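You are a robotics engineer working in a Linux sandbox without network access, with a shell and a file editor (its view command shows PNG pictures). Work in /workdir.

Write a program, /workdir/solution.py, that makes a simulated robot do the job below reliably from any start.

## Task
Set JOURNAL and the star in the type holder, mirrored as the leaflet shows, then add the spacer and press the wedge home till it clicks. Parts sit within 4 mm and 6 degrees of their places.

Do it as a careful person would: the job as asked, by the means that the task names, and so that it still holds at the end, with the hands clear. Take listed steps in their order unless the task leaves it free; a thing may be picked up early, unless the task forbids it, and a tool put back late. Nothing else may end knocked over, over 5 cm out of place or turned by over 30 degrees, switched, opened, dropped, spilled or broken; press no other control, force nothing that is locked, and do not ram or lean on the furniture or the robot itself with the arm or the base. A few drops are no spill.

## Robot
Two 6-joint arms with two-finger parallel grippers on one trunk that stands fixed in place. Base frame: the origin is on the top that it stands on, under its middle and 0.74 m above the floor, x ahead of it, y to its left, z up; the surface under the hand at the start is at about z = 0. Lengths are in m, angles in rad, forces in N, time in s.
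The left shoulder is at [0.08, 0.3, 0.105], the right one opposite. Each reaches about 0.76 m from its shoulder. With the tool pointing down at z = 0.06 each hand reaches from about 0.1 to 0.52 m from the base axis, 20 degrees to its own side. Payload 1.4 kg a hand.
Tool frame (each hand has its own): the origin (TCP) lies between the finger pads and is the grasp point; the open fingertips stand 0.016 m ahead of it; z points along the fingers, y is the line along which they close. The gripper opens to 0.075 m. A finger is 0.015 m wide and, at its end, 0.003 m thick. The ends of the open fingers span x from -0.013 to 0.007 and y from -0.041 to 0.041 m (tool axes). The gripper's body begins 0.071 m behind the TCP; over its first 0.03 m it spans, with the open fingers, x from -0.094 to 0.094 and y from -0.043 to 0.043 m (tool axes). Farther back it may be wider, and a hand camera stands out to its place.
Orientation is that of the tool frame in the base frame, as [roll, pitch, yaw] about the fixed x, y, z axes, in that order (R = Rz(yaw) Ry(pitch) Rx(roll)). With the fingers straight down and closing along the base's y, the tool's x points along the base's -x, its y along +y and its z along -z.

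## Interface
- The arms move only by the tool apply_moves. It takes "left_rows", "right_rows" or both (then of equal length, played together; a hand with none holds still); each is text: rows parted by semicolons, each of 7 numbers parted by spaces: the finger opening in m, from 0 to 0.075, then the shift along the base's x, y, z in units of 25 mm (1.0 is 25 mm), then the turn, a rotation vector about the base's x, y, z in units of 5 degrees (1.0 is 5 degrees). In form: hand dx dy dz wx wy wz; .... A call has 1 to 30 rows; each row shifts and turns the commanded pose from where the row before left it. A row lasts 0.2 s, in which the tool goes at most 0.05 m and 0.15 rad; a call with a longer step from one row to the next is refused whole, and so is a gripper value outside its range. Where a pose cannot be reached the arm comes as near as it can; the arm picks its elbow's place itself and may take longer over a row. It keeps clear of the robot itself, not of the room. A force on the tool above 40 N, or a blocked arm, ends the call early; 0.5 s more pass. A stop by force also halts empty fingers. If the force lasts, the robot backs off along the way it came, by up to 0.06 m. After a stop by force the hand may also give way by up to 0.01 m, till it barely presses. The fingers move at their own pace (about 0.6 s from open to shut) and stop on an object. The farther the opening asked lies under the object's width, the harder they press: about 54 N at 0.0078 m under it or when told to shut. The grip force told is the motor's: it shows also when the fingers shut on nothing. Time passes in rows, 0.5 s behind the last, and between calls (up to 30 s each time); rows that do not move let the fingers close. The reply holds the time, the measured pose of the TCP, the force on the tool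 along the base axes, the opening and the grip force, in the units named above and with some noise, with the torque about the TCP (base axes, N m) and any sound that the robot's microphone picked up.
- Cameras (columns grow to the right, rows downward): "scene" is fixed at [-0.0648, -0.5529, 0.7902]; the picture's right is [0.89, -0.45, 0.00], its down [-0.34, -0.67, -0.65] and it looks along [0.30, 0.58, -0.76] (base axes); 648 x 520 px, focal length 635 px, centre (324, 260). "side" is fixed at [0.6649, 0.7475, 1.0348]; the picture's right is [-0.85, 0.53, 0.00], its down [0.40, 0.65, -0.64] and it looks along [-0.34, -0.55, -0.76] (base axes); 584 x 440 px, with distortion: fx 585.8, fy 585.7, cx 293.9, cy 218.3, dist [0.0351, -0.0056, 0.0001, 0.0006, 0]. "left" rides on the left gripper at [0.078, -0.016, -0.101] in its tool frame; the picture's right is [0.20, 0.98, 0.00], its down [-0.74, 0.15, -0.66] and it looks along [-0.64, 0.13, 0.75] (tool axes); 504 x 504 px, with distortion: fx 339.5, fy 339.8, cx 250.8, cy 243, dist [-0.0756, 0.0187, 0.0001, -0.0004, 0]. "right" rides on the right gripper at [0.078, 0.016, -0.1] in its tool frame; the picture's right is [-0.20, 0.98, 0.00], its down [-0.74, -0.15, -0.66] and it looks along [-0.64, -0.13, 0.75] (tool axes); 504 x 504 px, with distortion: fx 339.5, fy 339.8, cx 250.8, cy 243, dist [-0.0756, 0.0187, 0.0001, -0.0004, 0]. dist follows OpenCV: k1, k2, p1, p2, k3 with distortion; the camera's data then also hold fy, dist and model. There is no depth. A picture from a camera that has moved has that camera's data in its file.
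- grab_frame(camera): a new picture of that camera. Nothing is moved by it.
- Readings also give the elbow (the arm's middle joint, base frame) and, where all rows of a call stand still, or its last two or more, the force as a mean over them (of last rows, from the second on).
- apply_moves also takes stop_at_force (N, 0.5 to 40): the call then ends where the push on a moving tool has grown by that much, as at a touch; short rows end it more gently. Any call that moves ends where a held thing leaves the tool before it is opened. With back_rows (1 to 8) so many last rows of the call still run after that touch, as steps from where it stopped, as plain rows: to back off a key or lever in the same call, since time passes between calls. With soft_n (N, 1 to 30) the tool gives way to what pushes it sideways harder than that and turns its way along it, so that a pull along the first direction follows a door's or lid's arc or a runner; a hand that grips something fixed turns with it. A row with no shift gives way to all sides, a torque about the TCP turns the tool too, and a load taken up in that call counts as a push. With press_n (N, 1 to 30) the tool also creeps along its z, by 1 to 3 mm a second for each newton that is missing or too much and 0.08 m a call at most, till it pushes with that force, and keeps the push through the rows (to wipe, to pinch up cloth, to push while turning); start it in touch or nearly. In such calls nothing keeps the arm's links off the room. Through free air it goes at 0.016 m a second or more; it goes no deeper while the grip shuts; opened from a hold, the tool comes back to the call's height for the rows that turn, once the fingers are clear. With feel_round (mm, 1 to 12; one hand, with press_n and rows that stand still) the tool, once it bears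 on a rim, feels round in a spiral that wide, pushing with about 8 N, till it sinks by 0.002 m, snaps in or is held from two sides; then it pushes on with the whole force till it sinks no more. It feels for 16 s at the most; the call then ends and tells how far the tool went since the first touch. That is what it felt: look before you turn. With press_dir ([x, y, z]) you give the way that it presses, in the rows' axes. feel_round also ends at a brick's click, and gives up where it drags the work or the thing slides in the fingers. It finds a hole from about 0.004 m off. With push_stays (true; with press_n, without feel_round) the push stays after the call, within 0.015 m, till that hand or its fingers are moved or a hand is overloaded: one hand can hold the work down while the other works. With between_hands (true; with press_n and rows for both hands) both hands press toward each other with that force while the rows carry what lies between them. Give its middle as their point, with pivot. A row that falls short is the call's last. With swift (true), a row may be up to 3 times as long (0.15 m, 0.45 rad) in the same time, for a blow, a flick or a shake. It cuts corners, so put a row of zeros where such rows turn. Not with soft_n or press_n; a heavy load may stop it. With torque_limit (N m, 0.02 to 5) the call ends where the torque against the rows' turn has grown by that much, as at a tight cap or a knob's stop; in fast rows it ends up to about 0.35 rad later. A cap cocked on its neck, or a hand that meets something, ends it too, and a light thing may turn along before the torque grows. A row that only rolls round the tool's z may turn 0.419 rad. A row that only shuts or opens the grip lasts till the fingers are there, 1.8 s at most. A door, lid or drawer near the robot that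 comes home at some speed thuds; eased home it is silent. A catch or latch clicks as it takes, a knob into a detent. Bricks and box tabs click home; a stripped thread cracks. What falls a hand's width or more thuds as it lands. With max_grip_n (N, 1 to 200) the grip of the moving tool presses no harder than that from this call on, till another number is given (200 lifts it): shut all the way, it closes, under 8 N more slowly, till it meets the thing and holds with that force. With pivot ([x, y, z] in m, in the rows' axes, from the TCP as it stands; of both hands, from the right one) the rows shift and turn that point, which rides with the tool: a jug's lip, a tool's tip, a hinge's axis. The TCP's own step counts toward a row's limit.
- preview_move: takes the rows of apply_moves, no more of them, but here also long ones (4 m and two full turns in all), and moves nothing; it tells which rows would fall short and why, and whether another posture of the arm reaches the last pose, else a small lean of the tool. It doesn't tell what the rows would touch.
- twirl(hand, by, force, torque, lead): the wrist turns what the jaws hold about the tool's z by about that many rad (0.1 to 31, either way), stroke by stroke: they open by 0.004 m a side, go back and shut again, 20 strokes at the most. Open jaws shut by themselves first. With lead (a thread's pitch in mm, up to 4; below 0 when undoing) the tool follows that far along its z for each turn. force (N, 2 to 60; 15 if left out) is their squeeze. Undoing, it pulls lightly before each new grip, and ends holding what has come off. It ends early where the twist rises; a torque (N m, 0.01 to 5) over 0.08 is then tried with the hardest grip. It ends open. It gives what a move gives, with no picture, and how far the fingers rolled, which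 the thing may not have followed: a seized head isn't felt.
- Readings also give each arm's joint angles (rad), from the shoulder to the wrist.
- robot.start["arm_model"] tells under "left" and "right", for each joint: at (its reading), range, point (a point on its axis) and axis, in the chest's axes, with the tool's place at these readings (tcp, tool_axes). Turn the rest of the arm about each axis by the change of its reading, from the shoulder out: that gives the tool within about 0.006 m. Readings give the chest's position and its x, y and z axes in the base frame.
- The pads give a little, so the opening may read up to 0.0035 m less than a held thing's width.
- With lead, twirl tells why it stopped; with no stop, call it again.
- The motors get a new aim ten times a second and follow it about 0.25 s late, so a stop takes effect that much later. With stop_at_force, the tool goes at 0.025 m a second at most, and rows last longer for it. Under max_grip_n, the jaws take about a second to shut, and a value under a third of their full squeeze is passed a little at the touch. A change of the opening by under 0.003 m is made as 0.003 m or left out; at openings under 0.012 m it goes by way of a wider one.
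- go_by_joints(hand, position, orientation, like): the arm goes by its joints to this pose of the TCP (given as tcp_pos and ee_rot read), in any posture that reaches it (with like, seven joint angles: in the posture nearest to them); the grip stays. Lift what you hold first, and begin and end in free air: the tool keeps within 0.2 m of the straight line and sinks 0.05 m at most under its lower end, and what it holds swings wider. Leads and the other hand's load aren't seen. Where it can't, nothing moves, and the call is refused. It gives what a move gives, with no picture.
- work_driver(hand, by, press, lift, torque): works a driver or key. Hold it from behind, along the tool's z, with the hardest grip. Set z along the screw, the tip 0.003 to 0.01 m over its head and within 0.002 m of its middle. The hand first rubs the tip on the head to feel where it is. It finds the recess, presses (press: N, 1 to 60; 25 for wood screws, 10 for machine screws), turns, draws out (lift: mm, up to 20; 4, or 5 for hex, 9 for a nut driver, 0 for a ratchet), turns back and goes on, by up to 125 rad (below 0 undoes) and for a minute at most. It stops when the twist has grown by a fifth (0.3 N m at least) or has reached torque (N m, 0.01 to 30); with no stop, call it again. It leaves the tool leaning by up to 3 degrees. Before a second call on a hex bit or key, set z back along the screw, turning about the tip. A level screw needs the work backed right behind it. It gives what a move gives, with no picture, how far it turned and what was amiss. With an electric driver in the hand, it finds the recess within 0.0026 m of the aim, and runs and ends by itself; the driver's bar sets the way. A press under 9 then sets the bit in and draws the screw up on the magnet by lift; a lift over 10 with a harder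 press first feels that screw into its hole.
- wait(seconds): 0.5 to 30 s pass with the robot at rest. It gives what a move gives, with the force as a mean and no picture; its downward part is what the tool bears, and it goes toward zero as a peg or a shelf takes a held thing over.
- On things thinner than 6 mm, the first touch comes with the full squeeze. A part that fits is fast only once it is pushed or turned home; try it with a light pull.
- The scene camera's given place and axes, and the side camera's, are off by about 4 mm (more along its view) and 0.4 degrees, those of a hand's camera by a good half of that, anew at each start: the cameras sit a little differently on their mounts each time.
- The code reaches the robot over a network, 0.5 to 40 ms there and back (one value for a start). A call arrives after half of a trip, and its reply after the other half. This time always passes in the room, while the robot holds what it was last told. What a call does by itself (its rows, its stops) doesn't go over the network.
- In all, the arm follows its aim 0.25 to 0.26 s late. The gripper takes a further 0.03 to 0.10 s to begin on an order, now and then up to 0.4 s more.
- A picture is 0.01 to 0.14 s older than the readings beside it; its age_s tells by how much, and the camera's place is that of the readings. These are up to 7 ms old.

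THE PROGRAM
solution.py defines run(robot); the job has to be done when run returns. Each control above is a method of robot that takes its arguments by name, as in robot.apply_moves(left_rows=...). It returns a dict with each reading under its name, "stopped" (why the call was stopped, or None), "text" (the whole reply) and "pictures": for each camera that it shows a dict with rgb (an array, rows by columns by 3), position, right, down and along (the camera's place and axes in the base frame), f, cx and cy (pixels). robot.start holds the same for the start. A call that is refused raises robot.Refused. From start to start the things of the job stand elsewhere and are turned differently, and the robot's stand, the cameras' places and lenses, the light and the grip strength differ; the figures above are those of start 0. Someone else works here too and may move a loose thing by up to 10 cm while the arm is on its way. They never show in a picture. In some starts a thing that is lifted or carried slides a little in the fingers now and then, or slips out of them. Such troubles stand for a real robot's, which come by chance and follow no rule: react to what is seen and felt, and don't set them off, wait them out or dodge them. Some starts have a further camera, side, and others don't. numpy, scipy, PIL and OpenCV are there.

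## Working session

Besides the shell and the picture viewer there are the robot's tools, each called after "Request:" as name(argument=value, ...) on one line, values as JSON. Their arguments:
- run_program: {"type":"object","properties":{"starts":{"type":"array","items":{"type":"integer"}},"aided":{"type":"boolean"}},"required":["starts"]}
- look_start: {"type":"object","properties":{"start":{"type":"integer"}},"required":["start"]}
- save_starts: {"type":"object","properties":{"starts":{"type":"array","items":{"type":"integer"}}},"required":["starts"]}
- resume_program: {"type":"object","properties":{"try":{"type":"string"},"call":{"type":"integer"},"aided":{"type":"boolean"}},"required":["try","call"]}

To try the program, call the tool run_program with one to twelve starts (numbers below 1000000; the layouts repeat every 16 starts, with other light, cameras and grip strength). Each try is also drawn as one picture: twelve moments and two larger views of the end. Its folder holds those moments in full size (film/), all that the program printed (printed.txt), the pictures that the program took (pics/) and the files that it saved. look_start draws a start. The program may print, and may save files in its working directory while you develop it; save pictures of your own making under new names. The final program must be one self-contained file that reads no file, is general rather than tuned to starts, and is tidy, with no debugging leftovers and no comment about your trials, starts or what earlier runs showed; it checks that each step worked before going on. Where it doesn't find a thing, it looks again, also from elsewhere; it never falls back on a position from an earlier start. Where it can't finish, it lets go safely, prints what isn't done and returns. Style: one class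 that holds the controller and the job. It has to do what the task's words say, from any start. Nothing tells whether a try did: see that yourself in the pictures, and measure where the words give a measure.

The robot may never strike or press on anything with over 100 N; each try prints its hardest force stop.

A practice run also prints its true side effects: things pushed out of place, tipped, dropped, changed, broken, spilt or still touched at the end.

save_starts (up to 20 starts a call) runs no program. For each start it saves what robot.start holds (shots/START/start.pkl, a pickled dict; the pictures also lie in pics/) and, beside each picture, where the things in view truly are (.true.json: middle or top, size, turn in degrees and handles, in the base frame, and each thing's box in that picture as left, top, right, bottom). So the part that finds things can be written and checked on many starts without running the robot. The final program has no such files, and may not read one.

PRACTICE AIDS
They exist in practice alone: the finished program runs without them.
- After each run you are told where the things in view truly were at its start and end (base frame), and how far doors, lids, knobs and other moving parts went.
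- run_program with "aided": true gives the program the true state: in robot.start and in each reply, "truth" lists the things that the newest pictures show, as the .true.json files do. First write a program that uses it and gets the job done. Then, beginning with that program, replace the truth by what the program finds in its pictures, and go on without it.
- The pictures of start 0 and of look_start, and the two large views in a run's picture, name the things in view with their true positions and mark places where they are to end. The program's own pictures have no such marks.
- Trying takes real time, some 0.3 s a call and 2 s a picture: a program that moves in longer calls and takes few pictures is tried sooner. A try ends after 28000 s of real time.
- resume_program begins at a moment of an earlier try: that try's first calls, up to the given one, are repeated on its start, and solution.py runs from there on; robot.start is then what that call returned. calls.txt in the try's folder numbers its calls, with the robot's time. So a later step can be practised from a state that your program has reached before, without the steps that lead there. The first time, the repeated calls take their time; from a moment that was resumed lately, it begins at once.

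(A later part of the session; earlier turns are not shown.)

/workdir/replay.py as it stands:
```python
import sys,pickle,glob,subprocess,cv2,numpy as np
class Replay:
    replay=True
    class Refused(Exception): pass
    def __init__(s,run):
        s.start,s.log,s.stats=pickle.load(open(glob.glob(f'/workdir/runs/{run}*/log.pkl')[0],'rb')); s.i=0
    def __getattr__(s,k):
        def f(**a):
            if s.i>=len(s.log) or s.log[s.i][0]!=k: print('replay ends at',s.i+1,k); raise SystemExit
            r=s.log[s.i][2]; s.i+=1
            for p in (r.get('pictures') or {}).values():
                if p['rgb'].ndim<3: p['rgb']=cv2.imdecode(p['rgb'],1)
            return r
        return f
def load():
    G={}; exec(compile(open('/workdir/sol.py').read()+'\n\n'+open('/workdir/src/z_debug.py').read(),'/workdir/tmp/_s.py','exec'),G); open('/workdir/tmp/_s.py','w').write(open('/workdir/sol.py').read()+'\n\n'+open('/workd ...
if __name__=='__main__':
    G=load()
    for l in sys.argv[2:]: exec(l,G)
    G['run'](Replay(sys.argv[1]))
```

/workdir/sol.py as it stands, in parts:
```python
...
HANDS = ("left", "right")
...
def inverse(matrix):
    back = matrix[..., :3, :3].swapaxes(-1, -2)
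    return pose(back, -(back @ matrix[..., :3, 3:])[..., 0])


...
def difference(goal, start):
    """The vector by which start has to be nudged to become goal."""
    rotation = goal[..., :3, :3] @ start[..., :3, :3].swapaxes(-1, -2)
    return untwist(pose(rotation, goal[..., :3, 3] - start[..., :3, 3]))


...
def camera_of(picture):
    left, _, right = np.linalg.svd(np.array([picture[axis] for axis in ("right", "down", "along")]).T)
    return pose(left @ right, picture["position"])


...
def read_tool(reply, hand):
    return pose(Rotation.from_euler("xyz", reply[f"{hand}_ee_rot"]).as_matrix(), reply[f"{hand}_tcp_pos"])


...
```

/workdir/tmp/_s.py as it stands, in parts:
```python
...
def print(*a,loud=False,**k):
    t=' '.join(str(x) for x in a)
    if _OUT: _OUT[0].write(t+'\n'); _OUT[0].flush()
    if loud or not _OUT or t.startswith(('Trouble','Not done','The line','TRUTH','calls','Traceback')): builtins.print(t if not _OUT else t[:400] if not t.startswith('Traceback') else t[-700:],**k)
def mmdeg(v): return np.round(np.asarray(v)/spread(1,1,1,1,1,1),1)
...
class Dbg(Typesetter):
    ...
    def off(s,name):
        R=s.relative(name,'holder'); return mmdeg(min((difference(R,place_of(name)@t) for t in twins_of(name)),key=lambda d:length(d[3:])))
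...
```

```bash
cd /workdir && sed -n 820,1101p src/d_class.py
```

```text
    def pick(self, name, hand, grasp):
        width = self.width(name, grasp)

        def tool(height):
            return shift(z=height) @ self.locate(name) @ grasp

        self.hover(hand, tool(0), width + 18 * MM)
        for height, tolerance in ((HOVER, np.inf), (20 * MM, 2 * MM), (0, MM)):
            for _ in range(3):
                if height < HOVER:
                    self.settle(hand, tool(height), tolerance)
                view = self.snap(hand)
                if self.track(view, name) is False and not self.track(view, name, spread(6, 6, 1, 1, 1, 6)):
                    known = self.things[name]
                    self.take_in(view)
                    if self.things[name] is known:
                        self.lose(name)
                    raise RuntimeError("it isn't where it was")
                if height == HOVER:
                    self.take_in(view)
                    self.check_room(name, hand, tool(0), width + 14 * MM)
                if self.miss(hand, tool(height)) < 1.5 * tolerance:
                    break
        held, on_faces = self.relative(name, hand), np.abs(grasp[:3, 1]).max() > 0.99
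        held = squared(held, 1) if on_faces else held
        held[1, 3] = 0
        self.set_fingers(hand, max(0, width - (9 if on_faces else 10) * MM))
        if not -6 * MM < self.reply[f"{hand}_grip_width"] - width < 2 * MM:
            self.set_fingers(hand, width + 18 * MM)
            self.lose(name)
            raise RuntimeError("the fingers didn't close on it")
        self.put(name, hand, held, spread(0.8, 0.3, 0.8, 0.7, 2, 0.7 if on_faces else 4))
        self.rise(hand)
        self.look_in_hand(name, hand)

    def look_in_hand(self, name, hand):
        """Takes a picture and refines the held part, which may have slid."""
        view = self.snap(hand)
        self.loosen(name, spread(0.3, 0.05, 0.3, 0.1, 0.7, 0.1))
        if not self.keep_track(view, name, spread(4, 0.3, 4, 0.5, 12, 0.5)):
            raise RuntimeError("it isn't seen in the hand")
        return view

    def look_at_line(self, view):
        """Refines the holder, which may have moved, and the last part in it."""
        self.loosen("holder", spread(0.2, 0.2, 0, 0, 0, 0.1))
        if not self.keep_track(view, "holder", spread(6, 6, 0, 0, 0, 3)):
            self.holder_lost = True
            raise RuntimeError("the holder isn't where it was")
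        for name in self.on("holder")[-1:]:
            self.track(view, name, spread(0.5, 0, 0, 0, 0, 0))

    def let_go(self, name, hand):
        """Opens the fingers; the caller tells the filter where the part now rests."""
        opening = self.width(name, self.relative(hand, name)) + 10 * MM
        self.put(name, "table", self.locate(name), spread(2, 2, 2, 3, 3, 3))
        self.set_fingers(hand, opening)

    def is_bare(self, view, spot):
        """Whether nothing is known or seen to lie on the table around the spot."""
        patch = spot * [1, 1, 0] + np.mgrid[-30:31:3, -30:31:3, 0:1].reshape(3, -1).T * MM
        pixels = project(view.picture, carry(inverse(view.camera), patch))
        seen = sample(view.free * (render(view, self.solids(self.on(*HANDS)), 3 * MM)[1] == 0), pixels)
        return (seen @ sample(view.colours["mat"], pixels) >= 0.92 * seen.sum()
                and min(box_distance(spot, *box) for box in self.low_boxes()) > 25 * MM)

    def put_down(self, name, hand, place):
        """Puts the part on the table; unless it is then seen to lie as meant, it has to be looked for anew."""
        def tool(height):
            return shift(z=height) @ place @ self.relative(hand, name)

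        self.hover(hand, tool(0))
        view = self.snap(hand)
        self.track(view, name, spread(1, 0.1, 1, 0.2, 3, 0.2))
        self.take_in(view)
        if not self.is_bare(view, place[:3, 3]):
            self.taken.append(place[:3, 3])
            raise RuntimeError("the spot isn't free")
        self.settle(hand, tool(10 * MM), 1.5 * MM)
        self.lower(hand, tool(-MM))
        left = self.locate(name)
        self.let_go(name, hand)
        self.put_on_table(name, left, 3)
        self.rise(hand)
        view = self.snap(hand)
        if not (self.track(view, name) and (name not in GLYPHS or face_vote(view, name, self.locate(name)) > 0.1)):
            self.lose(name)

    def set_aside(self, name):
        """Puts the held part down wherever the hand can, upright if it can and else on any side."""
        hand = self.things[name].parent
        sides = [*turn(0, np.arange(4) * np.pi / 2), *turn(1, [np.pi / 2, -np.pi / 2])]
        stages = self.stages(name, sides)
        tools = stages @ self.relative(hand, name)
        for drop in (0, 4 * MM, 10 * MM):
            costs = self.holding_costs(name, hand, shift(z=drop) @ tools, 0.04) - 3 * stages[:, 2, 2]
            for best in np.argsort(costs)[:min(30, np.isfinite(costs).sum())]:
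                if not self.meets_body(hand, tools[best]):
                    return self.put_down(name, hand, shift(z=drop) @ stages[best])
        raise RuntimeError("there is nowhere to put it")

    def steer(self, name, hand, goal, tolerance):
        """Brings the held part to this pose in the holder by sight, and tells how far off it still is."""
        for _ in range(4):
            tool = self.locate("holder") @ goal @ self.relative(hand, name)
            self.check_room(name, hand, tool, 30 * MM)
            self.settle(hand, tool, tolerance[:2].min(), 2)
            self.look_at_line(self.look_in_hand(name, hand))
            error = difference(self.relative(name, "holder"), goal)
            if np.all(np.abs(error) < tolerance):
                break
        return error

    def gap_middle(self, name):
        """The middle of the free stretch of the channel around the part's place."""
        along, ends = place_of(name)[0, 3], [-CHANNEL[0], CHANNEL[0]]
        for other in self.on("holder"):
            ends += list(carry(self.relative(other, "holder"), self.models[other].hull)[:, 0])
        return (max(end for end in ends if end < along) + min(end for end in ends if end >= along)) / 2

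    def insert(self, name, hand, place):
        """Lowers the part into the channel, if there is room a little short of its place, and slides it there."""
        short = np.clip(place[0, 3] - self.gap_middle(name), -MM, 4 * MM)
        entry = shift(-short) @ place

        def tool(goal, height):
            return self.locate("holder") @ shift(z=height) @ goal @ self.relative(hand, name)

        self.hover(hand, tool(entry, 0))
        self.look_at_line(self.look_in_hand(name, hand))
        self.check_room(name, hand, tool(place, MM), 30 * MM)
        self.steer(name, hand, shift(z=28 * MM) @ entry, spread(2, 2, 3, 3, 3, 3))
        if name == "wedge":
            entry = shift(max(-short, 0.3 * MM)) @ place
        self.steer(name, hand, shift(z=12 * MM) @ entry, spread(1 if short < 2 * MM else 1.5, 0.8, 2, 2, 2, 1.5))
        self.lower(hand, tool(entry, 2 * MM))
        self.look_at_line(self.look_in_hand(name, hand))
        if self.relative(name, "holder")[2, 3] - place[2, 3] > (8.5 if name == "wedge" else 6) * MM:
            raise RuntimeError("it doesn't go into the channel")
        if short > 2 * MM and name != "wedge":
            goal = shift(list(SIZES).index(name) * 0.12 * MM + 0.3 * MM) @ place
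            self.steer(name, hand, shift(z=2.5 * MM) @ goal, spread(0.8, 1.5, 2.5, 3, 3, 3))
        self.lower(hand, shift(z=place[2, 3] - self.relative(name, "holder")[2, 3]) @ self.locate(hand))
        if name == "wedge":
            self.press(hand)
        left = shift(self.relative(name, "holder")[0, 3] - place[0, 3]) @ place
        self.let_go(name, hand)
        self.put(name, "holder", left, spread(1.5, 0.5, 1.5, 2, 2, 2))
        self.unchecked = self.on("holder") if name == "spacer" else self.unchecked + [name]
        self.rise(hand, 45 * MM)
        self.check_line(self.snap(hand))

    def press(self, hand):
        """Pushes the held wedge straight down, harder and harder till it clicks."""
        arm, start = self.arms[hand], self.arms[hand].aim
        foot = self.relative("wedge", hand) @ shift(z=-self.models["wedge"].half[2])
        heights = (forward(arm, start + 1e-6 * np.eye(7, 6, -1)) @ foot)[:, 2, 3]
        per_newton = (heights[0] - heights[1:]) / 1e-6 / STIFFNESS
        for force in range(6, 35, 4):
            self.send(hand, [start + force * per_newton] * 3)
            if self.clicked:
                break
        self.send(hand, timed(arm, np.array([arm.aim, start]), 0.012))
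        if not self.clicked:
            raise RuntimeError("it didn't click")

    def check_line(self, view=None):
        """Makes sure of the unchecked parts in the holder, if need be from elsewhere."""
        misses = collections.Counter()
        for _ in range(4):
            if self.unchecked and view is None:
                view = self.look_at(self.locate(self.unchecked[0])[:3, 3], 0.2)
            if view is not None:
                self.look_at_line(view)
                for name in list(self.unchecked):
                    seen = self.seen_in_line(view, name)
                    misses[name] += seen is False
                    if seen:
                        self.unchecked.remove(name)
            view = None
        unseen, self.unchecked = self.unchecked, []
        for name in unseen:
            if misses[name] > 1 or name not in self.seated:
                self.lose(name)

    def seen_in_line(self, view, name):
        """Whether the part is seen in the holder, or None if it is out of sight; notes if it sits in its place."""
        if name == "wedge" and self.clicked:
            return True
        seen = self.track(view, name, spread(1, 0.2, 0.2, 0.5, 0.5, 1))
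        if seen is False:
            seen = self.track(view, name, spread(4, 2, 3, 6, 6, 6))
        if not seen:
            return seen
        errors = difference(self.relative(name, "holder"), place_of(name) @ twins_of(name))
        if not np.all(np.abs(errors) < spread(3.6, 2, 3.5, 5, 5, 5), 1).any() or name == "wedge":
            self.seated.discard(name)
            return True
        if name in GLYPHS and face_vote(view, name, self.locate(name)) < 0.05:
            return False
        self.seated.add(name)
        self.put(name, "holder", shift(errors[0, 0]) @ place_of(name), spread(0.6, 0.3, 0.1, 0.3, 0.3, 0.7))
        return True

    def move(self, name):
        """Takes the part to its place or to a stage on the way there; if it can't, moves a neighbour aside."""
        wanted, plan = name, self.plan(name)
        ways = {other: length(self.relative(other, name)[:3, 3]) for other in self.on("table") if other != name}
        for other in sorted(ways, key=ways.get):
            if plan is None and ways[other] < 0.1 and not self.on(*HANDS):
                name, plan = other, self.plan(other, aside=True)
        if plan is None:
            (self.set_aside if wanted in self.on(*HANDS) else self.lose)(wanted)
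            raise RuntimeError("no grasp brings it to the holder")
        hand, grasp, parent, place = plan
        try:
            if name not in self.on(hand):
                self.pick(name, hand, grasp)
            (self.insert if parent == "holder" else self.put_down)(name, hand, place)
        except RuntimeError:
            self.arms[hand].failed.append(self.arms[hand].joints)
            raise

    # ---- the job

    def recover(self):
        """Lifts a hand that is still down among the things, without the wedge if that has clicked."""
        for hand, arm in self.arms.items():
            if self.clicked and self.on(hand):
                self.let_go("wedge", hand)
            balls = self.balls(hand, arm.joints, arm.opening)[1]
            height = (balls[:, 2] - balls[:, 3]).min()
            if height < HOVER - 5 * MM:
                with contextlib.suppress(RuntimeError):
                    self.rise(hand, HOVER + 25 * MM - height)

    def steps_left(self):
        """What is still to do, in order: each step in words, as a method and with its arguments."""
        steps = [("survey the table", self.survey)] * ("leaflet" not in self.things)
        steps += [("find the holder", self.find_holder)] * self.holder_lost
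        steps += [(f"set {name}", self.move, name) for name in self.on(*HANDS)]
        steps += [(f"find {name}", self.search, COLOURS[name]) for name in SIZES if name not in self.things]
        steps += [(f"check {name}", self.check_line) for name in self.unchecked]
        done = self.seated | ({"wedge"} if self.clicked else set())
        return steps + [(f"set {name}", self.move, name) for name in SIZES if name not in done]

    def attempt(self, task, step, *arguments):
        try:
            self.recover()
            step(*arguments)
        except (RuntimeError, ValueError, self.robot.Refused) as trouble:
            print(f"Trouble ({task}): {trouble}")
            return False
        return True

    def free_hands(self):
        for _ in range(4):
            for name in self.on(*HANDS):
                self.attempt(f"put {name} down", self.set_aside, name)

    def work(self):
        tries, troubles = collections.Counter(), collections.Counter()
        while not self.clicked:
            task, *step = self.steps_left()[0]
            tries[task] += 1
            if tries[task] > 40 or troubles[task] >= (3 if task.startswith("find") else 16):
                break
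            if not self.attempt(task, *step):
                troubles[task] += 1
                if troubles[task] % 2 == 0 or self.holder_lost:
                    self.free_hands()
        self.free_hands()
        for hand, arm in self.arms.items():
            if arm.parked is not None:
                self.attempt(f"draw the {hand} hand back", self.follow, hand, arm.parked, WIDE_OPEN)
        left = dict.fromkeys(task for task, *_ in self.steps_left())
        print("Not done: " + "; ".join(left) if left else "The line is set and the wedge has clicked home.")


def run(robot):
    Typesetter(robot).work()
```

```bash
cd /workdir && cat src/c_arm.py; cat build.py; cat src/z_debug.py
```

```text
# -------------------------------------------------------------------------------------------- arms

def read_tool(reply, hand):
    return pose(Rotation.from_euler("xyz", reply[f"{hand}_ee_rot"]).as_matrix(), reply[f"{hand}_tcp_pos"])


def arm_geometry(start, hand):
    """An arm's sizes: it swings about z, three joints pitch it, one tilts the hand and one rolls it."""
    model, moving = start["arm_model"][hand], [0, 1, 3, 4, 5, 6]
    chest = UP * start["chest position"][2]
    joints, points = np.array(model["at"])[moving], np.array(model["point"])[moving] + chest
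    arm = SimpleNamespace(limits=np.array(model["range"])[moving].T, sign=np.sign(model["axis"][0][2]),
                          base=points[0] * [1, 1, 0], offset=np.zeros(3))
    flat = (points - arm.base) @ turn(2, arm.sign * joints[0]) * [1, 0, 1]
    links = np.diff(flat[1:5], axis=0)
    arm.shoulder = flat[1]
    arm.lengths = np.r_[length(links[:2]), links[2] @ turn(1, joints[1:4].sum()) @ UP]
    arm.bend = joints[1] + joints[2] - np.arctan2(links[1, 0], links[1, 2])
    arm.offset = carry(inverse(forward(arm, joints)), model["tcp"] + chest)
    return arm


def skeleton(arm, joints):
    """The shoulder, the elbow and the two wrist joints."""
    pitches = np.cumsum(joints[..., 1:4], -1) - [0, arm.bend, 0]
    links = np.stack([np.sin(pitches), 0 * pitches, np.cos(pitches)], -1) * arm.lengths[:, None]
    flat = arm.shoulder + np.tri(4, 3, -1) @ links
    return flat @ turn(2, -arm.sign * joints[..., 0]) + arm.base


def forward(arm, joints):
    rotation = (turn(2, arm.sign * joints[..., 0]) @ turn(1, joints[..., 1:4].sum(-1))
                @ turn(0, arm.sign * (joints[..., 4] - np.pi / 2)) @ turn(2, arm.sign * joints[..., 5]))
    return pose(rotation, skeleton(arm, joints)[..., 3, :] + rotation @ arm.offset)


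def solve(arm, tool):
    """The joints for poses of the tool, whatever their limits; NaN where the arm is too short."""
    wrist = tool[..., :3, 3] - tool[..., :3, :3] @ arm.offset - arm.base
    swing = np.arctan2(wrist[..., 1], wrist[..., 0])
    rotation = turn(2, -swing) @ tool[..., :3, :3]
    pitch = np.arctan2(rotation[..., 0, 2], rotation[..., 2, 2]) % (2 * np.pi)
    tilt, roll = -np.arcsin(rotation[..., 1, 2].clip(-1, 1)), np.arctan2(rotation[..., 1, 0], rotation[..., 1, 1])
    upper, fore, last = arm.lengths
    out = length(wrist[..., :2]) - arm.shoulder[0] - last * np.sin(pitch)
    up = wrist[..., 2] - arm.shoulder[2] - last * np.cos(pitch)
    cosine = (out ** 2 + up ** 2 - upper ** 2 - fore ** 2) / (2 * upper * fore)
    elbow = np.arccos(np.where(np.abs(cosine) < 1, cosine, np.nan))
    shoulder = np.arctan2(out, up) - np.arctan2(fore * np.sin(elbow), upper + fore * cosine)
    return np.stack([arm.sign * swing, shoulder, elbow + arm.bend, pitch - shoulder - elbow - arm.bend,
                     np.pi / 2 + arm.sign * tilt, arm.sign * roll], -1)


def leeway(arm, joints):
    """The angle left to the nearest joint limit, to a straight elbow or to a wrist above the base."""
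    limits = np.minimum(joints - arm.limits[0], arm.limits[1] - joints).min(-1)
    wrist = length((skeleton(arm, joints)[..., 3, :] - arm.base)[..., :2])
    return np.nan_to_num(np.min([limits, (joints[..., 2] - arm.bend - 0.2) / 2, (wrist - 0.08) * 4], 0), nan=-1)


def give(arm, joints, errors):
    """How far the joints truly stand from their readings."""
    pitches = np.cumsum(joints[..., 1:4], -1) - [0, arm.bend, 0]
    tilt, roll = arm.sign * (joints[..., 4] - np.pi / 2), arm.sign * joints[..., 5]
    tilted = turn(1, pitches[..., 2]) @ turn(0, tilt)
    lever = tilted @ turn(2, roll) @ [0.08, 0, 0.55]
    torque = np.cross(lever, -UP)
    pitching = np.cumsum((np.sin(pitches) * [7.5, 4.7, 0.8])[..., ::-1], -1)[..., ::-1] + lever[..., :1]
    wrist = arm.sign * np.einsum("...i,...ij->...j", torque, tilted[..., ::2])
    weight = np.concatenate([0 * lever[..., :1], pitching, wrist], -1)
    return errors[..., OFFSET] + errors[..., SAG] * weight + errors[..., BACKLASH] * arm.slack + errors[..., DRIFT]


def on_base(arm, errors):
    return shift(*arm.base) @ twist(errors[..., BASE]) @ shift(*-arm.base)


def true_tool(arm, joints, errors):
    return on_base(arm, errors) @ forward(arm, joints + give(arm, joints, errors))


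def link_balls(arm, joints):
    """Balls (x, y, z, radius, berth) along the upper arm, the forearm and the wrist."""
    places = np.r_[0:2:0.2, 2, 2.5, 3]
    shares = np.stack([np.interp(places, range(4), one) for one in np.eye(4)], 1)
    middles = shares @ skeleton(arm, joints)
    sizes = [(0.055 if abs(place - 1) < 0.3 else 0.04, 0.01) for place in places]
    return np.concatenate([middles, np.broadcast_to(sizes, middles.shape[:-1] + (2,))], -1)


def joint_path(arm, *stops):
    """A dense path through joint poses that keeps the tool's height from sagging or bulging between them."""
    legs = []
    for start, end in zip(stops, stops[1:]):
        plain = np.linspace(start, end, int(np.abs(end - start).max() / 0.04) + 2)
        tools = forward(arm, plain)
        tools[:, 2, 3] = np.linspace(tools[0, 2, 3], tools[-1, 2, 3], len(tools))
        level = solve(arm, tools)
        legs.append(level if leeway(arm, level).min() > min(0, leeway(arm, plain).min() - 0.01) else plain)
    return np.concatenate(legs)


def repeats(earlier, joints):
    """For each joint pose, how many of the earlier ones lie close to it."""
    return sum((length(joints - other) < 0.15 for other in earlier), np.zeros(joints.shape[:-1], int))


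def find_way(start, goal, stops, free):
    """Joint poses joined by free legs from start to goal: chains through the stops grow from both ends."""
    if free(start, goal):
        return [start, goal]
    trees = [[start]], [[goal]]
    for stop in stops:
        links = []
        for tree in trees:
            nearest = sorted(tree[1:], key=lambda chain: length(chain[-1] - stop))[:2]
            links += itertools.islice((chain for chain in [tree[0], *nearest] if free(chain[-1], stop)), 1)
            tree += [chain + [stop] for chain in links[-1:] if chain[0] is tree[0][0]]
        if len(links) == 2:
            way = [*links[0], stop, *links[1][::-1]]
            for middle in range(len(way) - 2, 0, -1):
                if free(way[middle - 1], way[middle + 1]):
                    del way[middle]
            return way
    return None


def timed(arm, path, stride):
    """One joint pose for each row along the path, easing in and out, and one more row to come to rest."""
    tools = forward(arm, path)
    steps = difference(tools[1:], tools[:-1])
    effort = np.max([length(steps[:, :3]) / stride, length(steps[:, 3:]) / min(0.12, 5 * stride),
                     np.abs(np.diff(path, axis=0)).max(1) / 0.16], 0)
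    done = np.r_[0, np.cumsum(effort + 1e-9)]
    pace = np.r_[0.5, np.ones(int(done[-1])), 0.5, 0]
    return np.stack([np.interp(np.cumsum(pace) / pace.sum() * done[-1], done, joint) for joint in path.T], 1)


def row_text(opening, tool, before):
    step = difference(tool, before) / spread(25, 25, 25, 5, 5, 5)
    return " ".join(f"{value:.5f}" for value in (opening, *step))
import sys,glob
sys.path.insert(0,'/workdir/tmp')
s=''.join(open(f).read() for f in sorted(glob.glob('/workdir/src/[a-y]_*.py')))
if '@GLYPHS@' in s:
    import glyphs_mm; s=s.replace('@GLYPHS@',glyphs_mm.text())
open('/workdir/sol.py','w').write(s)
if len(sys.argv)>1:
    if sys.argv[1]!='final': s+='\n\n'+open('/workdir/src/z_debug.py').read()+'\n'+' \n'.join(sys.argv[2:])+'\n'
    open('/workdir/solution.py','w').write(s)
import pickle, time, traceback, os
np.set_printoptions(suppress=True, precision=2, linewidth=200, legacy='1.25')
_W={15:'J',22:'O',20:'U',19:'R',21:'N',24:'A',16:'L',25:'star'}
def truth_name(t):
    n=t['name']
    return 'holder' if 'holder' in n else 'leaflet' if 'leaflet' in n else 'spacer' if 'spacer' in n else 'wedge' if 'wedge' in n else _W.get(round(t['size'][0]*1e3),n)
import builtins
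_OUT=[]
def print(*a,loud=False,**k):
    t=' '.join(str(x) for x in a)
    if _OUT: _OUT[0].write(t+'\n'); _OUT[0].flush()
    if loud or not _OUT or t.startswith(('Trouble','Not done','The line','TRUTH','calls','Traceback')): builtins.print(t if not _OUT else t[:400] if not t.startswith('Traceback') else t[-700:],**k)
def mmdeg(v): return np.round(np.asarray(v)/spread(1,1,1,1,1,1),1)
class Rec:
    def __init__(s,robot): s.r=robot; s.start=robot.start; s.Refused=robot.Refused; s.log=[]; s.truth={}; s.n=0; s.note(s.start)
    def note(s,r):
        for t in r.get('truth') or []: s.truth[truth_name(t)]=t
    def __getattr__(s,k):
        def f(**a):
            r=getattr(s.r,k)(**a); s.n+=1; s.note(r)
            s.log.append((k,a,dict(r,pictures={c:dict(p,rgb=cv2.imencode('.png',p['rgb'])[1]) for c,p in r['pictures'].items()}) if r.get('pictures') and type(s.r).__name__ not in('Fake','Replay') else r))
            if k=='preview_move':
                if 'short' in r['text']: print('   #%d'%s.n,r['text'][:400].replace('\n',' ')) if Dbg.V>1 or str(a).count(';')>4 else 0
            elif k!='grab_frame':
                ex=[l for l in r['text'].split('\n') if not l.startswith(('left_','right_','chest','time')) and 'allow a turn' not in l]
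                if ex or r.get('stopped'): print('   #%d'%s.n,k,r.get('stopped'),ex)
            return r
        return f
class Dbg(Typesetter):
    V=1; DRAW=False; RESUME=None; AFTER=None
    def upgrade(s):
        if not hasattr(s,'ghosts'): s.ghosts=collections.defaultdict(list)
        if not hasattr(s,'taken'): s.taken=[]
        if 'leaflet' not in s.slots:
            n=len(s.state); s.slots['leaflet']=np.arange(n,n+6); s.state=np.r_[s.state,np.zeros(6)]; s.covariance=np.pad(s.covariance,(0,6))
            if s.leaflet is not None: s.put('leaflet','table',s.leaflet,spread(12,12,.05,.02,.02,1.5))
        for h,a in s.arms.items():
            if not hasattr(a,'failed'): a.failed=[]; a.barred=[]
            if a.parked is None and 'leaflet' in s.things: a.parked=s.folded(h,s.outward(h))
    def keep(s):
        if type(s.robot.r).__name__=='Replay': return
        os.makedirs('ck',exist_ok=True); d={k:v for k,v in vars(s).items() if k not in('robot','models','last')}; d['hints']=[SimpleNamespace(colour=h.colour,spot=h.spot) for h in s.hints]; d['reply']={k:v for k,v in s.reply.items() if k!='pictures'}
        pickle.dump(d,open('ck/%d.pkl'%s.robot.n,'wb'))
    def attempt(s,task,*a):
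        s.keep(); t=s.robot.n; s.say('-- begin',task) if s.V>1 else 0; ok=super().attempt(task,s.guard,*a)
        if s.V>0: s.say('-- end',task,'from',t)
        return ok
    def guard(s,step,*a):
        try: step(*a)
        except ValueError: print(traceback.format_exc()); raise
    def press(s,hand):
        s.pressing=True
        try: super().press(hand)
        finally: s.pressing=False; s.say('PRESSED',s.clicked)
    pressing=False
    def send(s,hand,*a,**k):
        super().send(hand,*a,**k)
        if s.pressing: s.say('   push',(s.locate('holder')[:3,:3].T@s.reply[hand+'_force']).round(1),s.off('wedge'),(s.robot.truth.get('wedge') or {}).get('tilt'),(s.robot.truth.get('wedge') or {}).get('centre'))
    def say(s,*a): print('#%d t%.0f'%(s.robot.n,s.reply.get('time',0)),*a)
    def fit(s,view,name,guess,cov,*a,**k):
        f=super().fit(view,name,guess,cov,*a,**k); s.last=f
        if f is not None and s.DRAW: s.draw(view,name,f)
        return f
    def draw(s,view,name,f):
        if not hasattr(view,'canvas'): view.canvas=cv2.resize(np.uint8(255*(view.image/view.image.max())**.7),None,fx=2,fy=2,interpolation=cv2.INTER_CUBIC); view.n=s.robot.n
        for q in project(view.picture,carry(f.pose,s.models[name].points)): cv2.circle(view.canvas,np.int32(((q+.5)*2-.5)*8),7,(0,0,255) if name!='holder' else (255,0,0),-1,cv2.LINE_AA,3)
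        os.makedirs('ov',exist_ok=True); cv2.imwrite('ov/%03d.jpg'%view.n,view.canvas[:800,:,::-1])
    def track(s,view,name,*a):
        r=super().track(view,name,*a)
        if name=='leaflet' and r: s.say('  leaflet',round(s.last.score,2),round(s.last.share,2),s.vs(name))
        if r is False or (r is None and s.V>0 and name!='leaflet'): s.say('  track',name,r,s.last and (round(s.last.score,2),round(s.last.share,2)))
        return r
    def fuse(s,view,name,fit,*a):
        e=s.expect(view.hand,name)[0]; d=difference(fit.pose,e); rng=length(fit.measured[:3,3])/length(e[:3,3])-1
        o=super().fuse(view,name,fit,*a)
        s.stats.append((s.robot.n,name,s.things[name].parent if name in s.things else '',fit.score,o,rng,length(e[:3,3])))
        if s.V>1 or o>30 or a: s.say('  fuse',view.hand[0],name,'sc %.2f odd %.0f'%(fit.score,o),mmdeg(d),'range %.1f%%'%(rng*100))
        return o
    def identify(s,view,spot):
        n=super().identify(view,spot)
        if s.V>0: s.say(' identify',spot[:2].round(3).tolist(),n,s.vs(n) if n else '')
        return n
    def examine(s,colour,spot):
        s.say(' examine',colour,spot[:2].round(3).tolist()); super().examine(colour,spot)
    def decide(s,ex,view,lead):
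        r=super().decide(ex,view,lead); ex=sorted(ex,key=lambda e:-e[0]); n=ex[0][1]
        s.say('  decide',r,[(e[1],round(e[0],2),round(e[3],2)) for e in ex[:4]],(s.vs(n),s.things[n].parent) if r else '')
        return r
    def seen_in_line(s,view,name):
        r=super().seen_in_line(view,name)
        if not r or s.V>1: s.say('  seen',name,r,'vote %.2f'%face_vote(view,name,s.locate(name)))
        return r
    def vs(s,n):
        t=s.robot.truth.get(n)
        if not t: return ''
        M=s.locate(n); M=M@shift(y={'holder':.059,'leaflet':.0965}.get(n,0))
        return 'vs truth %s %.0f tilt %.0f/%.0f'%(((M[:3,3]-t['centre'])*1e3).round(),(np.arctan2(M[1,0],M[0,0])/DEG-t['yaw']+180)%360-180,np.arccos(M[2,2].clip(-1,1))/DEG,t.get('tilt',0))
    def survey(s):
        super().survey(); s.say('survey done; outward',[round(s.outward(h)/DEG) for h in HANDS],s.vs('holder'),'|',s.vs('leaflet'))
    def plan(s,name,aside=False):
        t0=time.time(); n0=s.robot.n; r=super().plan(name,aside)
        if r is None: s.say('plan',name,'NONE'); return
        h,g,par,pl=r; T=s.locate(name)@g; U=s.locate(par)@pl@g
        ln=lambda T:np.arcsin(-T[2,0])/DEG
        if s.V>0 or par=='table': s.say('plan',name,h,par,'lean %.0f -> %.0f'%(ln(T),ln(U)),'DIAG'*int(np.abs(g[:3,1]).max()<.99),'tip',(carry(g,FINGERTIP)*1e3).round(1),'camside %.1f'%(inverse(s.locate('holder'))@U)[0,0],(pl[:2,3].round(2) if par=='table' else ''),'%.1fs'%(time.time()-t0),s.robot.n-n0)
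        return h,g,par,pl
    def look_in_hand(s,name,hand):
        v=super().look_in_hand(name,hand); st=mmdeg(s.state[s.slots[name]])
        if s.V>1 or np.abs(st).max()>2: s.say('  in hand',name,st,'w',s.reply[hand+'_grip_width'],s.reply[hand+'_finger_force'])
        return v
    def off(s,name):
        R=s.relative(name,'holder'); return mmdeg(min((difference(R,place_of(name)@t) for t in twins_of(name)),key=lambda d:length(d[3:])))
    def look_at_line(s,view,*a):
        super().look_at_line(view,*a)
        for name in s.on(view.hand):
            if s.V>0: s.say('  held',name,s.off(name),'F',s.reply[view.hand+'_force'])
    def settle(s,hand,tool,tol,tries=3):
        n=s.robot.n; super().settle(hand,tool,tol,tries)
        if s.V>1: s.say('  settle',s.robot.n-n,'miss %.2f'%(s.miss(hand,tool)*1e3))
    def insert(s,name,hand,place):
        super().insert(name,hand,place)
        if name not in s.things: return
        if s.V>0 or np.abs(s.off(name)).max()>2.5: s.say('SET',name,s.off(name))
def report(tr):
    if 'holder' not in tr: return
    t=tr['holder']; H=pose(turn(2,t['yaw']*DEG),np.array(t['centre'])*[1,1,0])@shift(y=-.059)
    print('TRUTH',' | '.join('%s %s y%.0f t%d'%(n,((carry(inverse(H),tr[n]['centre'])-place_of(n)[:3,3])*1e3).round().astype(int).tolist(),(tr[n]['yaw']-t['yaw']+180)%360-180,tr[n]['tilt']) for n in SIZES if n in tr))
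def run(robot):
    if type(robot).__name__!='Replay': _OUT[:]=[open('v.txt','w')]
    rec=Rec(robot); t0=time.time(); Dbg.stats=[]
    if Dbg.RESUME:
        ru,rec.n=Dbg.RESUME; rec.start=pickle.load(open('/workdir/runs/%s/start.pkl'%ru,'rb')); d=Dbg(rec); vars(d).update(pickle.load(open('/workdir/runs/%s/ck/%d.pkl'%(ru,rec.n),'rb'))); d.upgrade()
    else: d=Dbg(rec)
    if type(robot).__name__!='Replay': pickle.dump(dict(rec.start),open('start.pkl','wb'))
    try:
        d.work(); d.keep()
        if Dbg.AFTER: Dbg.AFTER(d)
    except Exception: print(traceback.format_exc())
    if type(robot).__name__=='Replay': return d
    rec.grab_frame(camera='scene'); report(rec.truth); print('calls',rec.n,'real %.0f'%(time.time()-t0),'sim %.0f'%d.reply['time'],'MB %d'%(__import__('resource').getrusage(0).ru_maxrss/1e3))
    pickle.dump((dict(rec.start),[(k,a,dict(r)) for k,a,r in rec.log],Dbg.stats),open('log.pkl','wb'))
```

```bash
cd /workdir && cat tmp/off.py | head -50; cat tmp/t87.py; grep -n "Trouble" -B6 runs/034_start42/v.txt | head -120
```

```text
import sys,pickle,glob; sys.path.insert(0,'/workdir')
import replay,numpy as np
G=replay.load(); globals().update(G); Dbg.stats=[]
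class Fake:
    class Refused(Exception): pass
    def grab_frame(s,camera): return s.r
def restore(run,n):
    R=replay.Replay(run); f=Fake(); f.start=R.start; s=Dbg(Rec(f)); d=glob.glob(f'/workdir/runs/{run}*')[0]
    n=max(k for k in [int(p.split('/')[-1][:-4]) for p in glob.glob(d+'/ck/*.pkl')] if k<=n)
    vars(s).update(pickle.load(open(d+'/ck/%d.pkl'%n,'rb'))); s.upgrade(); s.fake=f; s.log=R.log; s.at=n; return s
def views(s,upto):
    for i in range(s.at,upto):
        k,a,r=s.log[i]; s.at=i+1; s.robot.note(r)
        if k=='apply_moves':
            s.reply=r
            for h in HANDS:
                if h+'_rows' in a: s.note_tool(h,read_tool(r,h))
        if k=='grab_frame':
            for p in r['pictures'].values():
                if p['rgb'].ndim<3: p['rgb']=cv2.imdecode(p['rgb'],1)
            s.fake.r=r; s.robot.n=i; v=s.snap(a['camera']); v.n=i+1; yield v
def show(ims,cols,f='/workdir/tmp/m.png'):
    ims=list(ims); ims+=[0*ims[0]]*(-len(ims)%cols); cv2.imwrite(f,np.vstack([np.hstack(ims[k:k+cols]) for k in range(0,len(ims),cols)])[...,::-1])
exec(open('/workdir/tmp/off.py').read())
ims=[]
for a,b in ((400,500),(500,544),(546,607),(610,671)):
    s=restore('034_start42',a)
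    if 'U' not in s.things: print('no U',a); continue
    for v in views(s,b):
        g,J=s.expect('left','U'); im=np.uint8(255*(v.image/255)**.7).copy()
        for q in project(v.picture,carry(g,s.models['U'].points)): cv2.circle(im,np.int32(q),1,(0,0,255),-1)
        sd=np.sqrt(np.diag(J@s.covariance@J.T)); r=s.track(v,'U'); 
        if r is False: r=s.track(v,'U',spread(6,6,1,1,1,6))
        print(v.n,r,'%.2f'%s.last.score,mmdeg(difference(s.last.pose,g)),'sd',mmdeg(sd),'q',np.degrees(s.arms['left'].joints).round(1),'read',np.degrees(np.delete(s.reply['left_joint angles'],2)).round(1),v.picture.get('age_s'))
        cv2.putText(im,str(v.n),(130,20),0,.6,(255,255,0),1); ims.append(im[:260,120:380])
show(ims,6)
28-#70 t96  examine red [0.124, 0.146]
29-#78 t111   decide False [('wedge', 0.87, 0.82), ('wedge', 0.87, 0.82), ('wedge', 0.82, 0.82), ('wedge', 0.82, 0.82)] 
30-#83 t124   decide True [('wedge', 0.87, 0.82), ('wedge', 0.87, 0.82), ('wedge', 0.82, 0.82), ('wedge', 0.81, 0.81)] ('vs truth [-16.   6.   0.] 147 tilt 90/90', 'table')
31-#83 t124 -- end find wedge from 70
32-#93 t124 plan J left holder lean -23 -> -23  tip [2.7 0.  3.8] camside 0.9  4.0s 10
33-   #108 apply_moves stopped in row 6 (left hand): the held thing left the tool; the commanded pose is now the measured one ['stopped in row 6 (left hand): the held thing left the tool; the commanded pose is now the measured one']
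34:Trouble (set J): it slipped out
--
44-#117 t156 -- end find J from 108
45-#137 t156 plan J left holder lean 37 -> -52  tip [1.5 0.  6.2] camside -0.6  6.8s 20
46-#151 t172   held J [-1.5 -1.1 46.8 -0.7 -2.   0.2] F [-0.3, 0.0, 0.1]
47-#153 t174   held J [-3.7  1.  27.5  0.2 -0.7 -0.1] F [-0.1, 0.1, -0.5]
48-#155 t175   held J [-4.6  0.2 11.5  0.1 -0.3 -0. ] F [0.0, 0.1, -0.6]
49-#157 t177   held J [-4.6  0.2  6.5  0.5  0.5 -0.1] F [-0.7, 0.9, 1.8]
50:Trouble (set J): it doesn't go into the channel
--
66-#250 t241   held O [-4.7  0.1  1.8 -0.1 -0.3  0.2] F [-0.6, 0.5, -0.3]
67-#253 t244   held O [-0.1 -0.2  1.9  0.1 -0.2 -0. ] F [0.4, 0.5, -1.5]
68-#257 t248 SET O [ 0.7  0.  -0.   0.   0.   0. ]
69-#257 t248 -- end set O from 219
70-#381 t248 plan U left table lean 51 -> 51 DIAG tip [ 0.6 -0.5 -0.6] camside 0.6 [ 0.24 -0.01] 21.4s 124
71-   #397 apply_moves stopped in row 7 (left hand): the held thing left the tool; the commanded pose is now the measured one ['stopped in row 7 (left hand): the held thing left the tool; the commanded pose is now the measured one']
72:Trouble (set U): it slipped out
73-#397 t272 -- end set U from 257
74-#397 t272  examine brass [0.717, 0.362]
75-#400 t273  identify [0.709, 0.358] U vs truth [-13.  15.  -0.] 1 tilt 0/0
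76-#400 t273 -- end find U from 397
77-#494 t273 plan U left table lean 45 -> 45 DIAG tip [ 0.6 -0.4 -0.7] camside 0.7 [ 0.24 -0.01] 22.2s 94
78-#499 t284   track U False (0.14, 1.0)
79:Trouble (set U): the left arm can't reach the pose
80-#499 t284 -- end set U from 400
81-#540 t286 plan U left table lean 51 -> 51 DIAG tip [ 0.6 -0.5 -0.6] camside 0.6 [ 0.24 -0.01] 15.7s 40
82-#543 t293   track U False (0.13, 1.0)
83-#543 t293   track U False (0.37, 1.0)
84:Trouble (set U): it isn't where it was
--
86-#543 t293  examine brass [0.725, 0.362]
87-#546 t294  identify [0.704, 0.357] U vs truth [-16.  14.  -1.] 1 tilt 0/0
88-#546 t294 -- end find U from 543
89-#596 t294 plan U left table lean 45 -> 45 DIAG tip [ 0.6 -0.4 -0.7] camside 0.7 [ 0.24 -0.01] 16.4s 50
90-#606 t309   track U False (0.13, 1.0)
91-#606 t309   track U False (0.31, 1.0)
92:Trouble (set U): it isn't where it was
--
94-#607 t311  examine brass [0.718, 0.361]
95-#610 t313  identify [0.706, 0.361] U vs truth [-13.  14.  -1.] 1 tilt 0/0
96-#610 t313 -- end find U from 606
97-#660 t313 plan U left table lean 45 -> 45 DIAG tip [-0.6  0.4  0.7] camside 0.7 [ 0.24 -0.01] 17.3s 50
98-#667 t325   track U False (0.34, 1.0)
99-#670 t327   track U False (0.14, 1.0)
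100:Trouble (set U): the left arm can't reach the pose
101-#670 t327 -- end set U from 610
102-#721 t329 plan U left table lean 54 -> 55 DIAG tip [ 2.4 -1.9  2.7] camside 0.6 [0.27 0.05] 16.4s 50
103-#724 t337   track U False (0.09, 1.0)
104-#724 t337   track U False (0.1, 1.0)
105:Trouble (set U): it isn't where it was
106-#724 t337 -- end set U from 670
107-#724 t337  examine brass [0.728, 0.363]
108-#727 t339  identify [0.706, 0.357] U vs truth [-15.  14.  -1.] 1 tilt 0/0
109-#727 t339 -- end find U from 724
110-#777 t339 plan U left table lean 45 -> 45 DIAG tip [ 0.6 -0.4 -0.7] camside 0.7 [ 0.24 -0.01] 13.4s 50
111:Trouble (set U): the left arm can't reach the pose
112-#784 t351 -- end set U from 727
113-#825 t353 plan U left table lean 55 -> 55 DIAG tip [ 3.8 -3.   5.2] camside 0.5 [0.27 0.05] 11.8s 40
114-#828 t359   track U False (0.1, 0.91)
115-#828 t359   track U False (0.18, 1.0)
116:Trouble (set U): it isn't where it was
--
121-#935 t361 plan U left table lean 45 -> 45 DIAG tip [ 0.6 -0.4 -0.7] camside 0.7 [ 0.24 -0.01] 18.8s 104
122-#952 t384   track U False (0.51, 1.0)
123-#952 t384   track U False (0.49, 1.0)
124-#961 t397 -- end set U from 831
125-#971 t397 plan U left holder lean -0 -> -0  tip [0. 0. 1.] camside 1.0  3.3s 10
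126-   #982 apply_moves stopped in row 7 (left hand): the held thing left the tool; the commanded pose is now the measured one ['stopped in row 7 (left hand): the held thing left the tool; the commanded pose is now the measured one']
127:Trouble (set U): it slipped out
```

```bash
cd /workdir && cat > tmp/t90.py <<'EOF'
exec(open('/workdir/tmp/off.py').read())
for run in sys.argv[1:]:
    R=replay.Replay(run); st=R.start; last=st; rows=[]
    mount={h:inverse(read_tool(st,h))@camera_of(st['pictures'][h]) for h in HANDS}
    for i,(k,a,r) in enumerate(R.log):
        if k=='apply_moves': last=r
        if k=='grab_frame' and a['camera'] in HANDS:
            h=a['camera']; p=r['pictures'][h]
            d=difference(camera_of(p),read_tool(last,h)@mount[h])
            d2=difference(read_tool(r,h),read_tool(last,h)) if h+'_tcp_pos' in r else np.zeros(6)
            rows.append((i+1,*mmdeg(d),*mmdeg(d2),r.get('time',0)-last['time'],np.hypot(*(np.array(last[h+'_tcp_pos'])[:2]-[.08,.3*(1 if h=='left' else -1)]))))
    rows=np.array(rows); print(run,len(rows),'keys',[k for k in r.keys()][:30])
    print(np.percentile(np.abs(rows[:,1:13]),[50,95,100],axis=0))
    print(rows[rows[:,-1]>.55])
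EOF
python3 tmp/t90.py 034_start42
```

```text
034_start42 213 keys ['stopped', 'text', 'taken', 'truth', 'pictures']
[[0.2 0.1 0.2 0.1 0.1 0.  0.  0.  0.  0.  0.  0. ]
 [0.6 0.5 0.6 0.2 0.1 0.1 0.  0.  0.  0.  0.  0. ]
 [1.4 1.1 1.2 0.2 0.2 0.2 0.  0.  0.  0.  0.  0. ]]
[[  62.      0.3    -0.3     0.1    -0.1    -0.     -0.      0.      0.      0.      0.      0.      0.    -79.      0.6 ]
 [ 384.      0.5    -0.3    -0.3     0.     -0.1     0.      0.      0.      0.      0.      0.      0.   -258.1     0.64]
 [ 387.      0.      0.1     0.     -0.1    -0.1    -0.2     0.      0.      0.      0.      0.      0.   -261.1     0.66]
 [ 391.      0.4    -0.4     0.1    -0.      0.     -0.1     0.      0.      0.      0.      0.      0.   -264.8     0.66]
 [ 395.      0.3     0.2    -0.1    -0.     -0.1    -0.1     0.      0.      0.      0.      0.      0.   -268.3     0.66]
 [ 400.     -0.1     0.2    -0.2    -0.1     0.      0.      0.      0.      0.      0.      0.      0.   -273.2     0.6 ]
 [ 497.      0.3     0.1    -0.1    -0.1    -0.1    -0.1     0.      0.      0.      0.      0.      0.   -282.2     0.63]
 [ 499.     -0.      0.     -0.3    -0.1     0.1    -0.      0.      0.      0.      0.      0.      0.   -283.9     0.65]
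 [ 543.      0.1     0.2    -0.     -0.      0.     -0.1     0.      0.      0.      0.      0.      0.   -292.6     0.63]
 [ 546.      0.3     0.1     0.     -0.     -0.1    -0.1     0.      0.      0.      0.      0.      0.   -294.4     0.58]
 [ 599.     -0.      0.2     0.4    -0.1    -0.1    -0.1     0.      0.      0.      0.      0.      0.   -302.1     0.62]
 [ 602.      0.3    -0.2     0.4    -0.1    -0.     -0.1     0.      0.      0.      0.      0.      0.   -305.2     0.64]
 [ 606.     -0.1    -0.2    -0.3    -0.1     0.1    -0.      0.      0.      0.      0.      0.      0.   -309.2     0.65]
 [ 610.      0.3    -0.1     0.6    -0.     -0.1    -0.1     0.      0.      0.      0.      0.      0.   -312.9     0.61]
 [ 663.      0.1     0.3     0.6    -0.1    -0.     -0.1     0.      0.      0.      0.      0.      0.   -320.9     0.62]
 [ 667.      0.9    -0.6     1.2    -0.     -0.2    -0.1     0.      0.      0.      0.      0.      0.   -324.9     0.65]
 [ 670.     -0.1     0.     -0.2    -0.1    -0.     -0.1     0.      0.      0.      0.      0.      0.   -327.3     0.64]
 [ 724.      0.3    -0.2     0.     -0.     -0.     -0.1     0.      0.      0.      0.      0.      0.   -337.1     0.64]
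 [ 727.      0.4    -0.1     0.1    -0.     -0.     -0.      0.      0.      0.      0.      0.      0.   -338.9     0.58]
 [ 780.     -0.     -0.     -0.4    -0.1     0.1    -0.1     0.      0.      0.      0.      0.      0.   -346.5     0.63]
 [ 784.      0.2     0.      0.2    -0.1    -0.     -0.1     0.      0.      0.      0.      0.      0.   -350.7     0.64]
 [ 828.      0.4     0.1     0.6    -0.     -0.     -0.1     0.      0.      0.      0.      0.      0.   -359.3     0.63]
 [ 831.      0.1    -0.2     0.1    -0.     -0.      0.      0.      0.      0.      0.      0.      0.   -361.3     0.57]
 [ 938.      0.1     0.1     0.3    -0.1     0.     -0.1     0.      0.      0.      0.      0.      0.   -370.2     0.62]
 [ 942.      0.2    -0.1    -0.5    -0.     -0.     -0.      0.      0.      0.      0.      0.      0.   -374.5     0.65]
 [ 946.      0.3    -0.1     0.3    -0.     -0.1    -0.      0.      0.      0.      0.      0.      0.   -378.2     0.65]
 [ 949.      0.1    -0.1     0.2    -0.1    -0.1    -0.1     0.      0.      0.      0.      0.      0.   -380.5     0.65]
 [ 952.      0.3     0.2     0.1    -0.      0.     -0.1     0.      0.      0.      0.      0.      0.   -383.6     0.62]
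 [1384.      0.1    -0.3     0.4    -0.      0.1    -0.      0.      0.      0.      0.      0.      0.   -597.3     0.56]
 [1388.     -0.3     0.3     0.2    -0.1    -0.     -0.1     0.      0.      0.      0.      0.      0.   -601.3     0.56]
 [1392.     -0.      0.1     0.1    -0.1     0.     -0.1     0.      0.      0.      0.      0.      0.   -605.      0.56]
 [1394.      0.      0.2    -0.     -0.1     0.     -0.1     0.      0.      0.      0.      0.      0.   -606.2     0.56]
 [1397.      0.3    -0.1     0.6    -0.      0.     -0.1     0.      0.      0.      0.      0.      0.   -609.4     0.55]]
```

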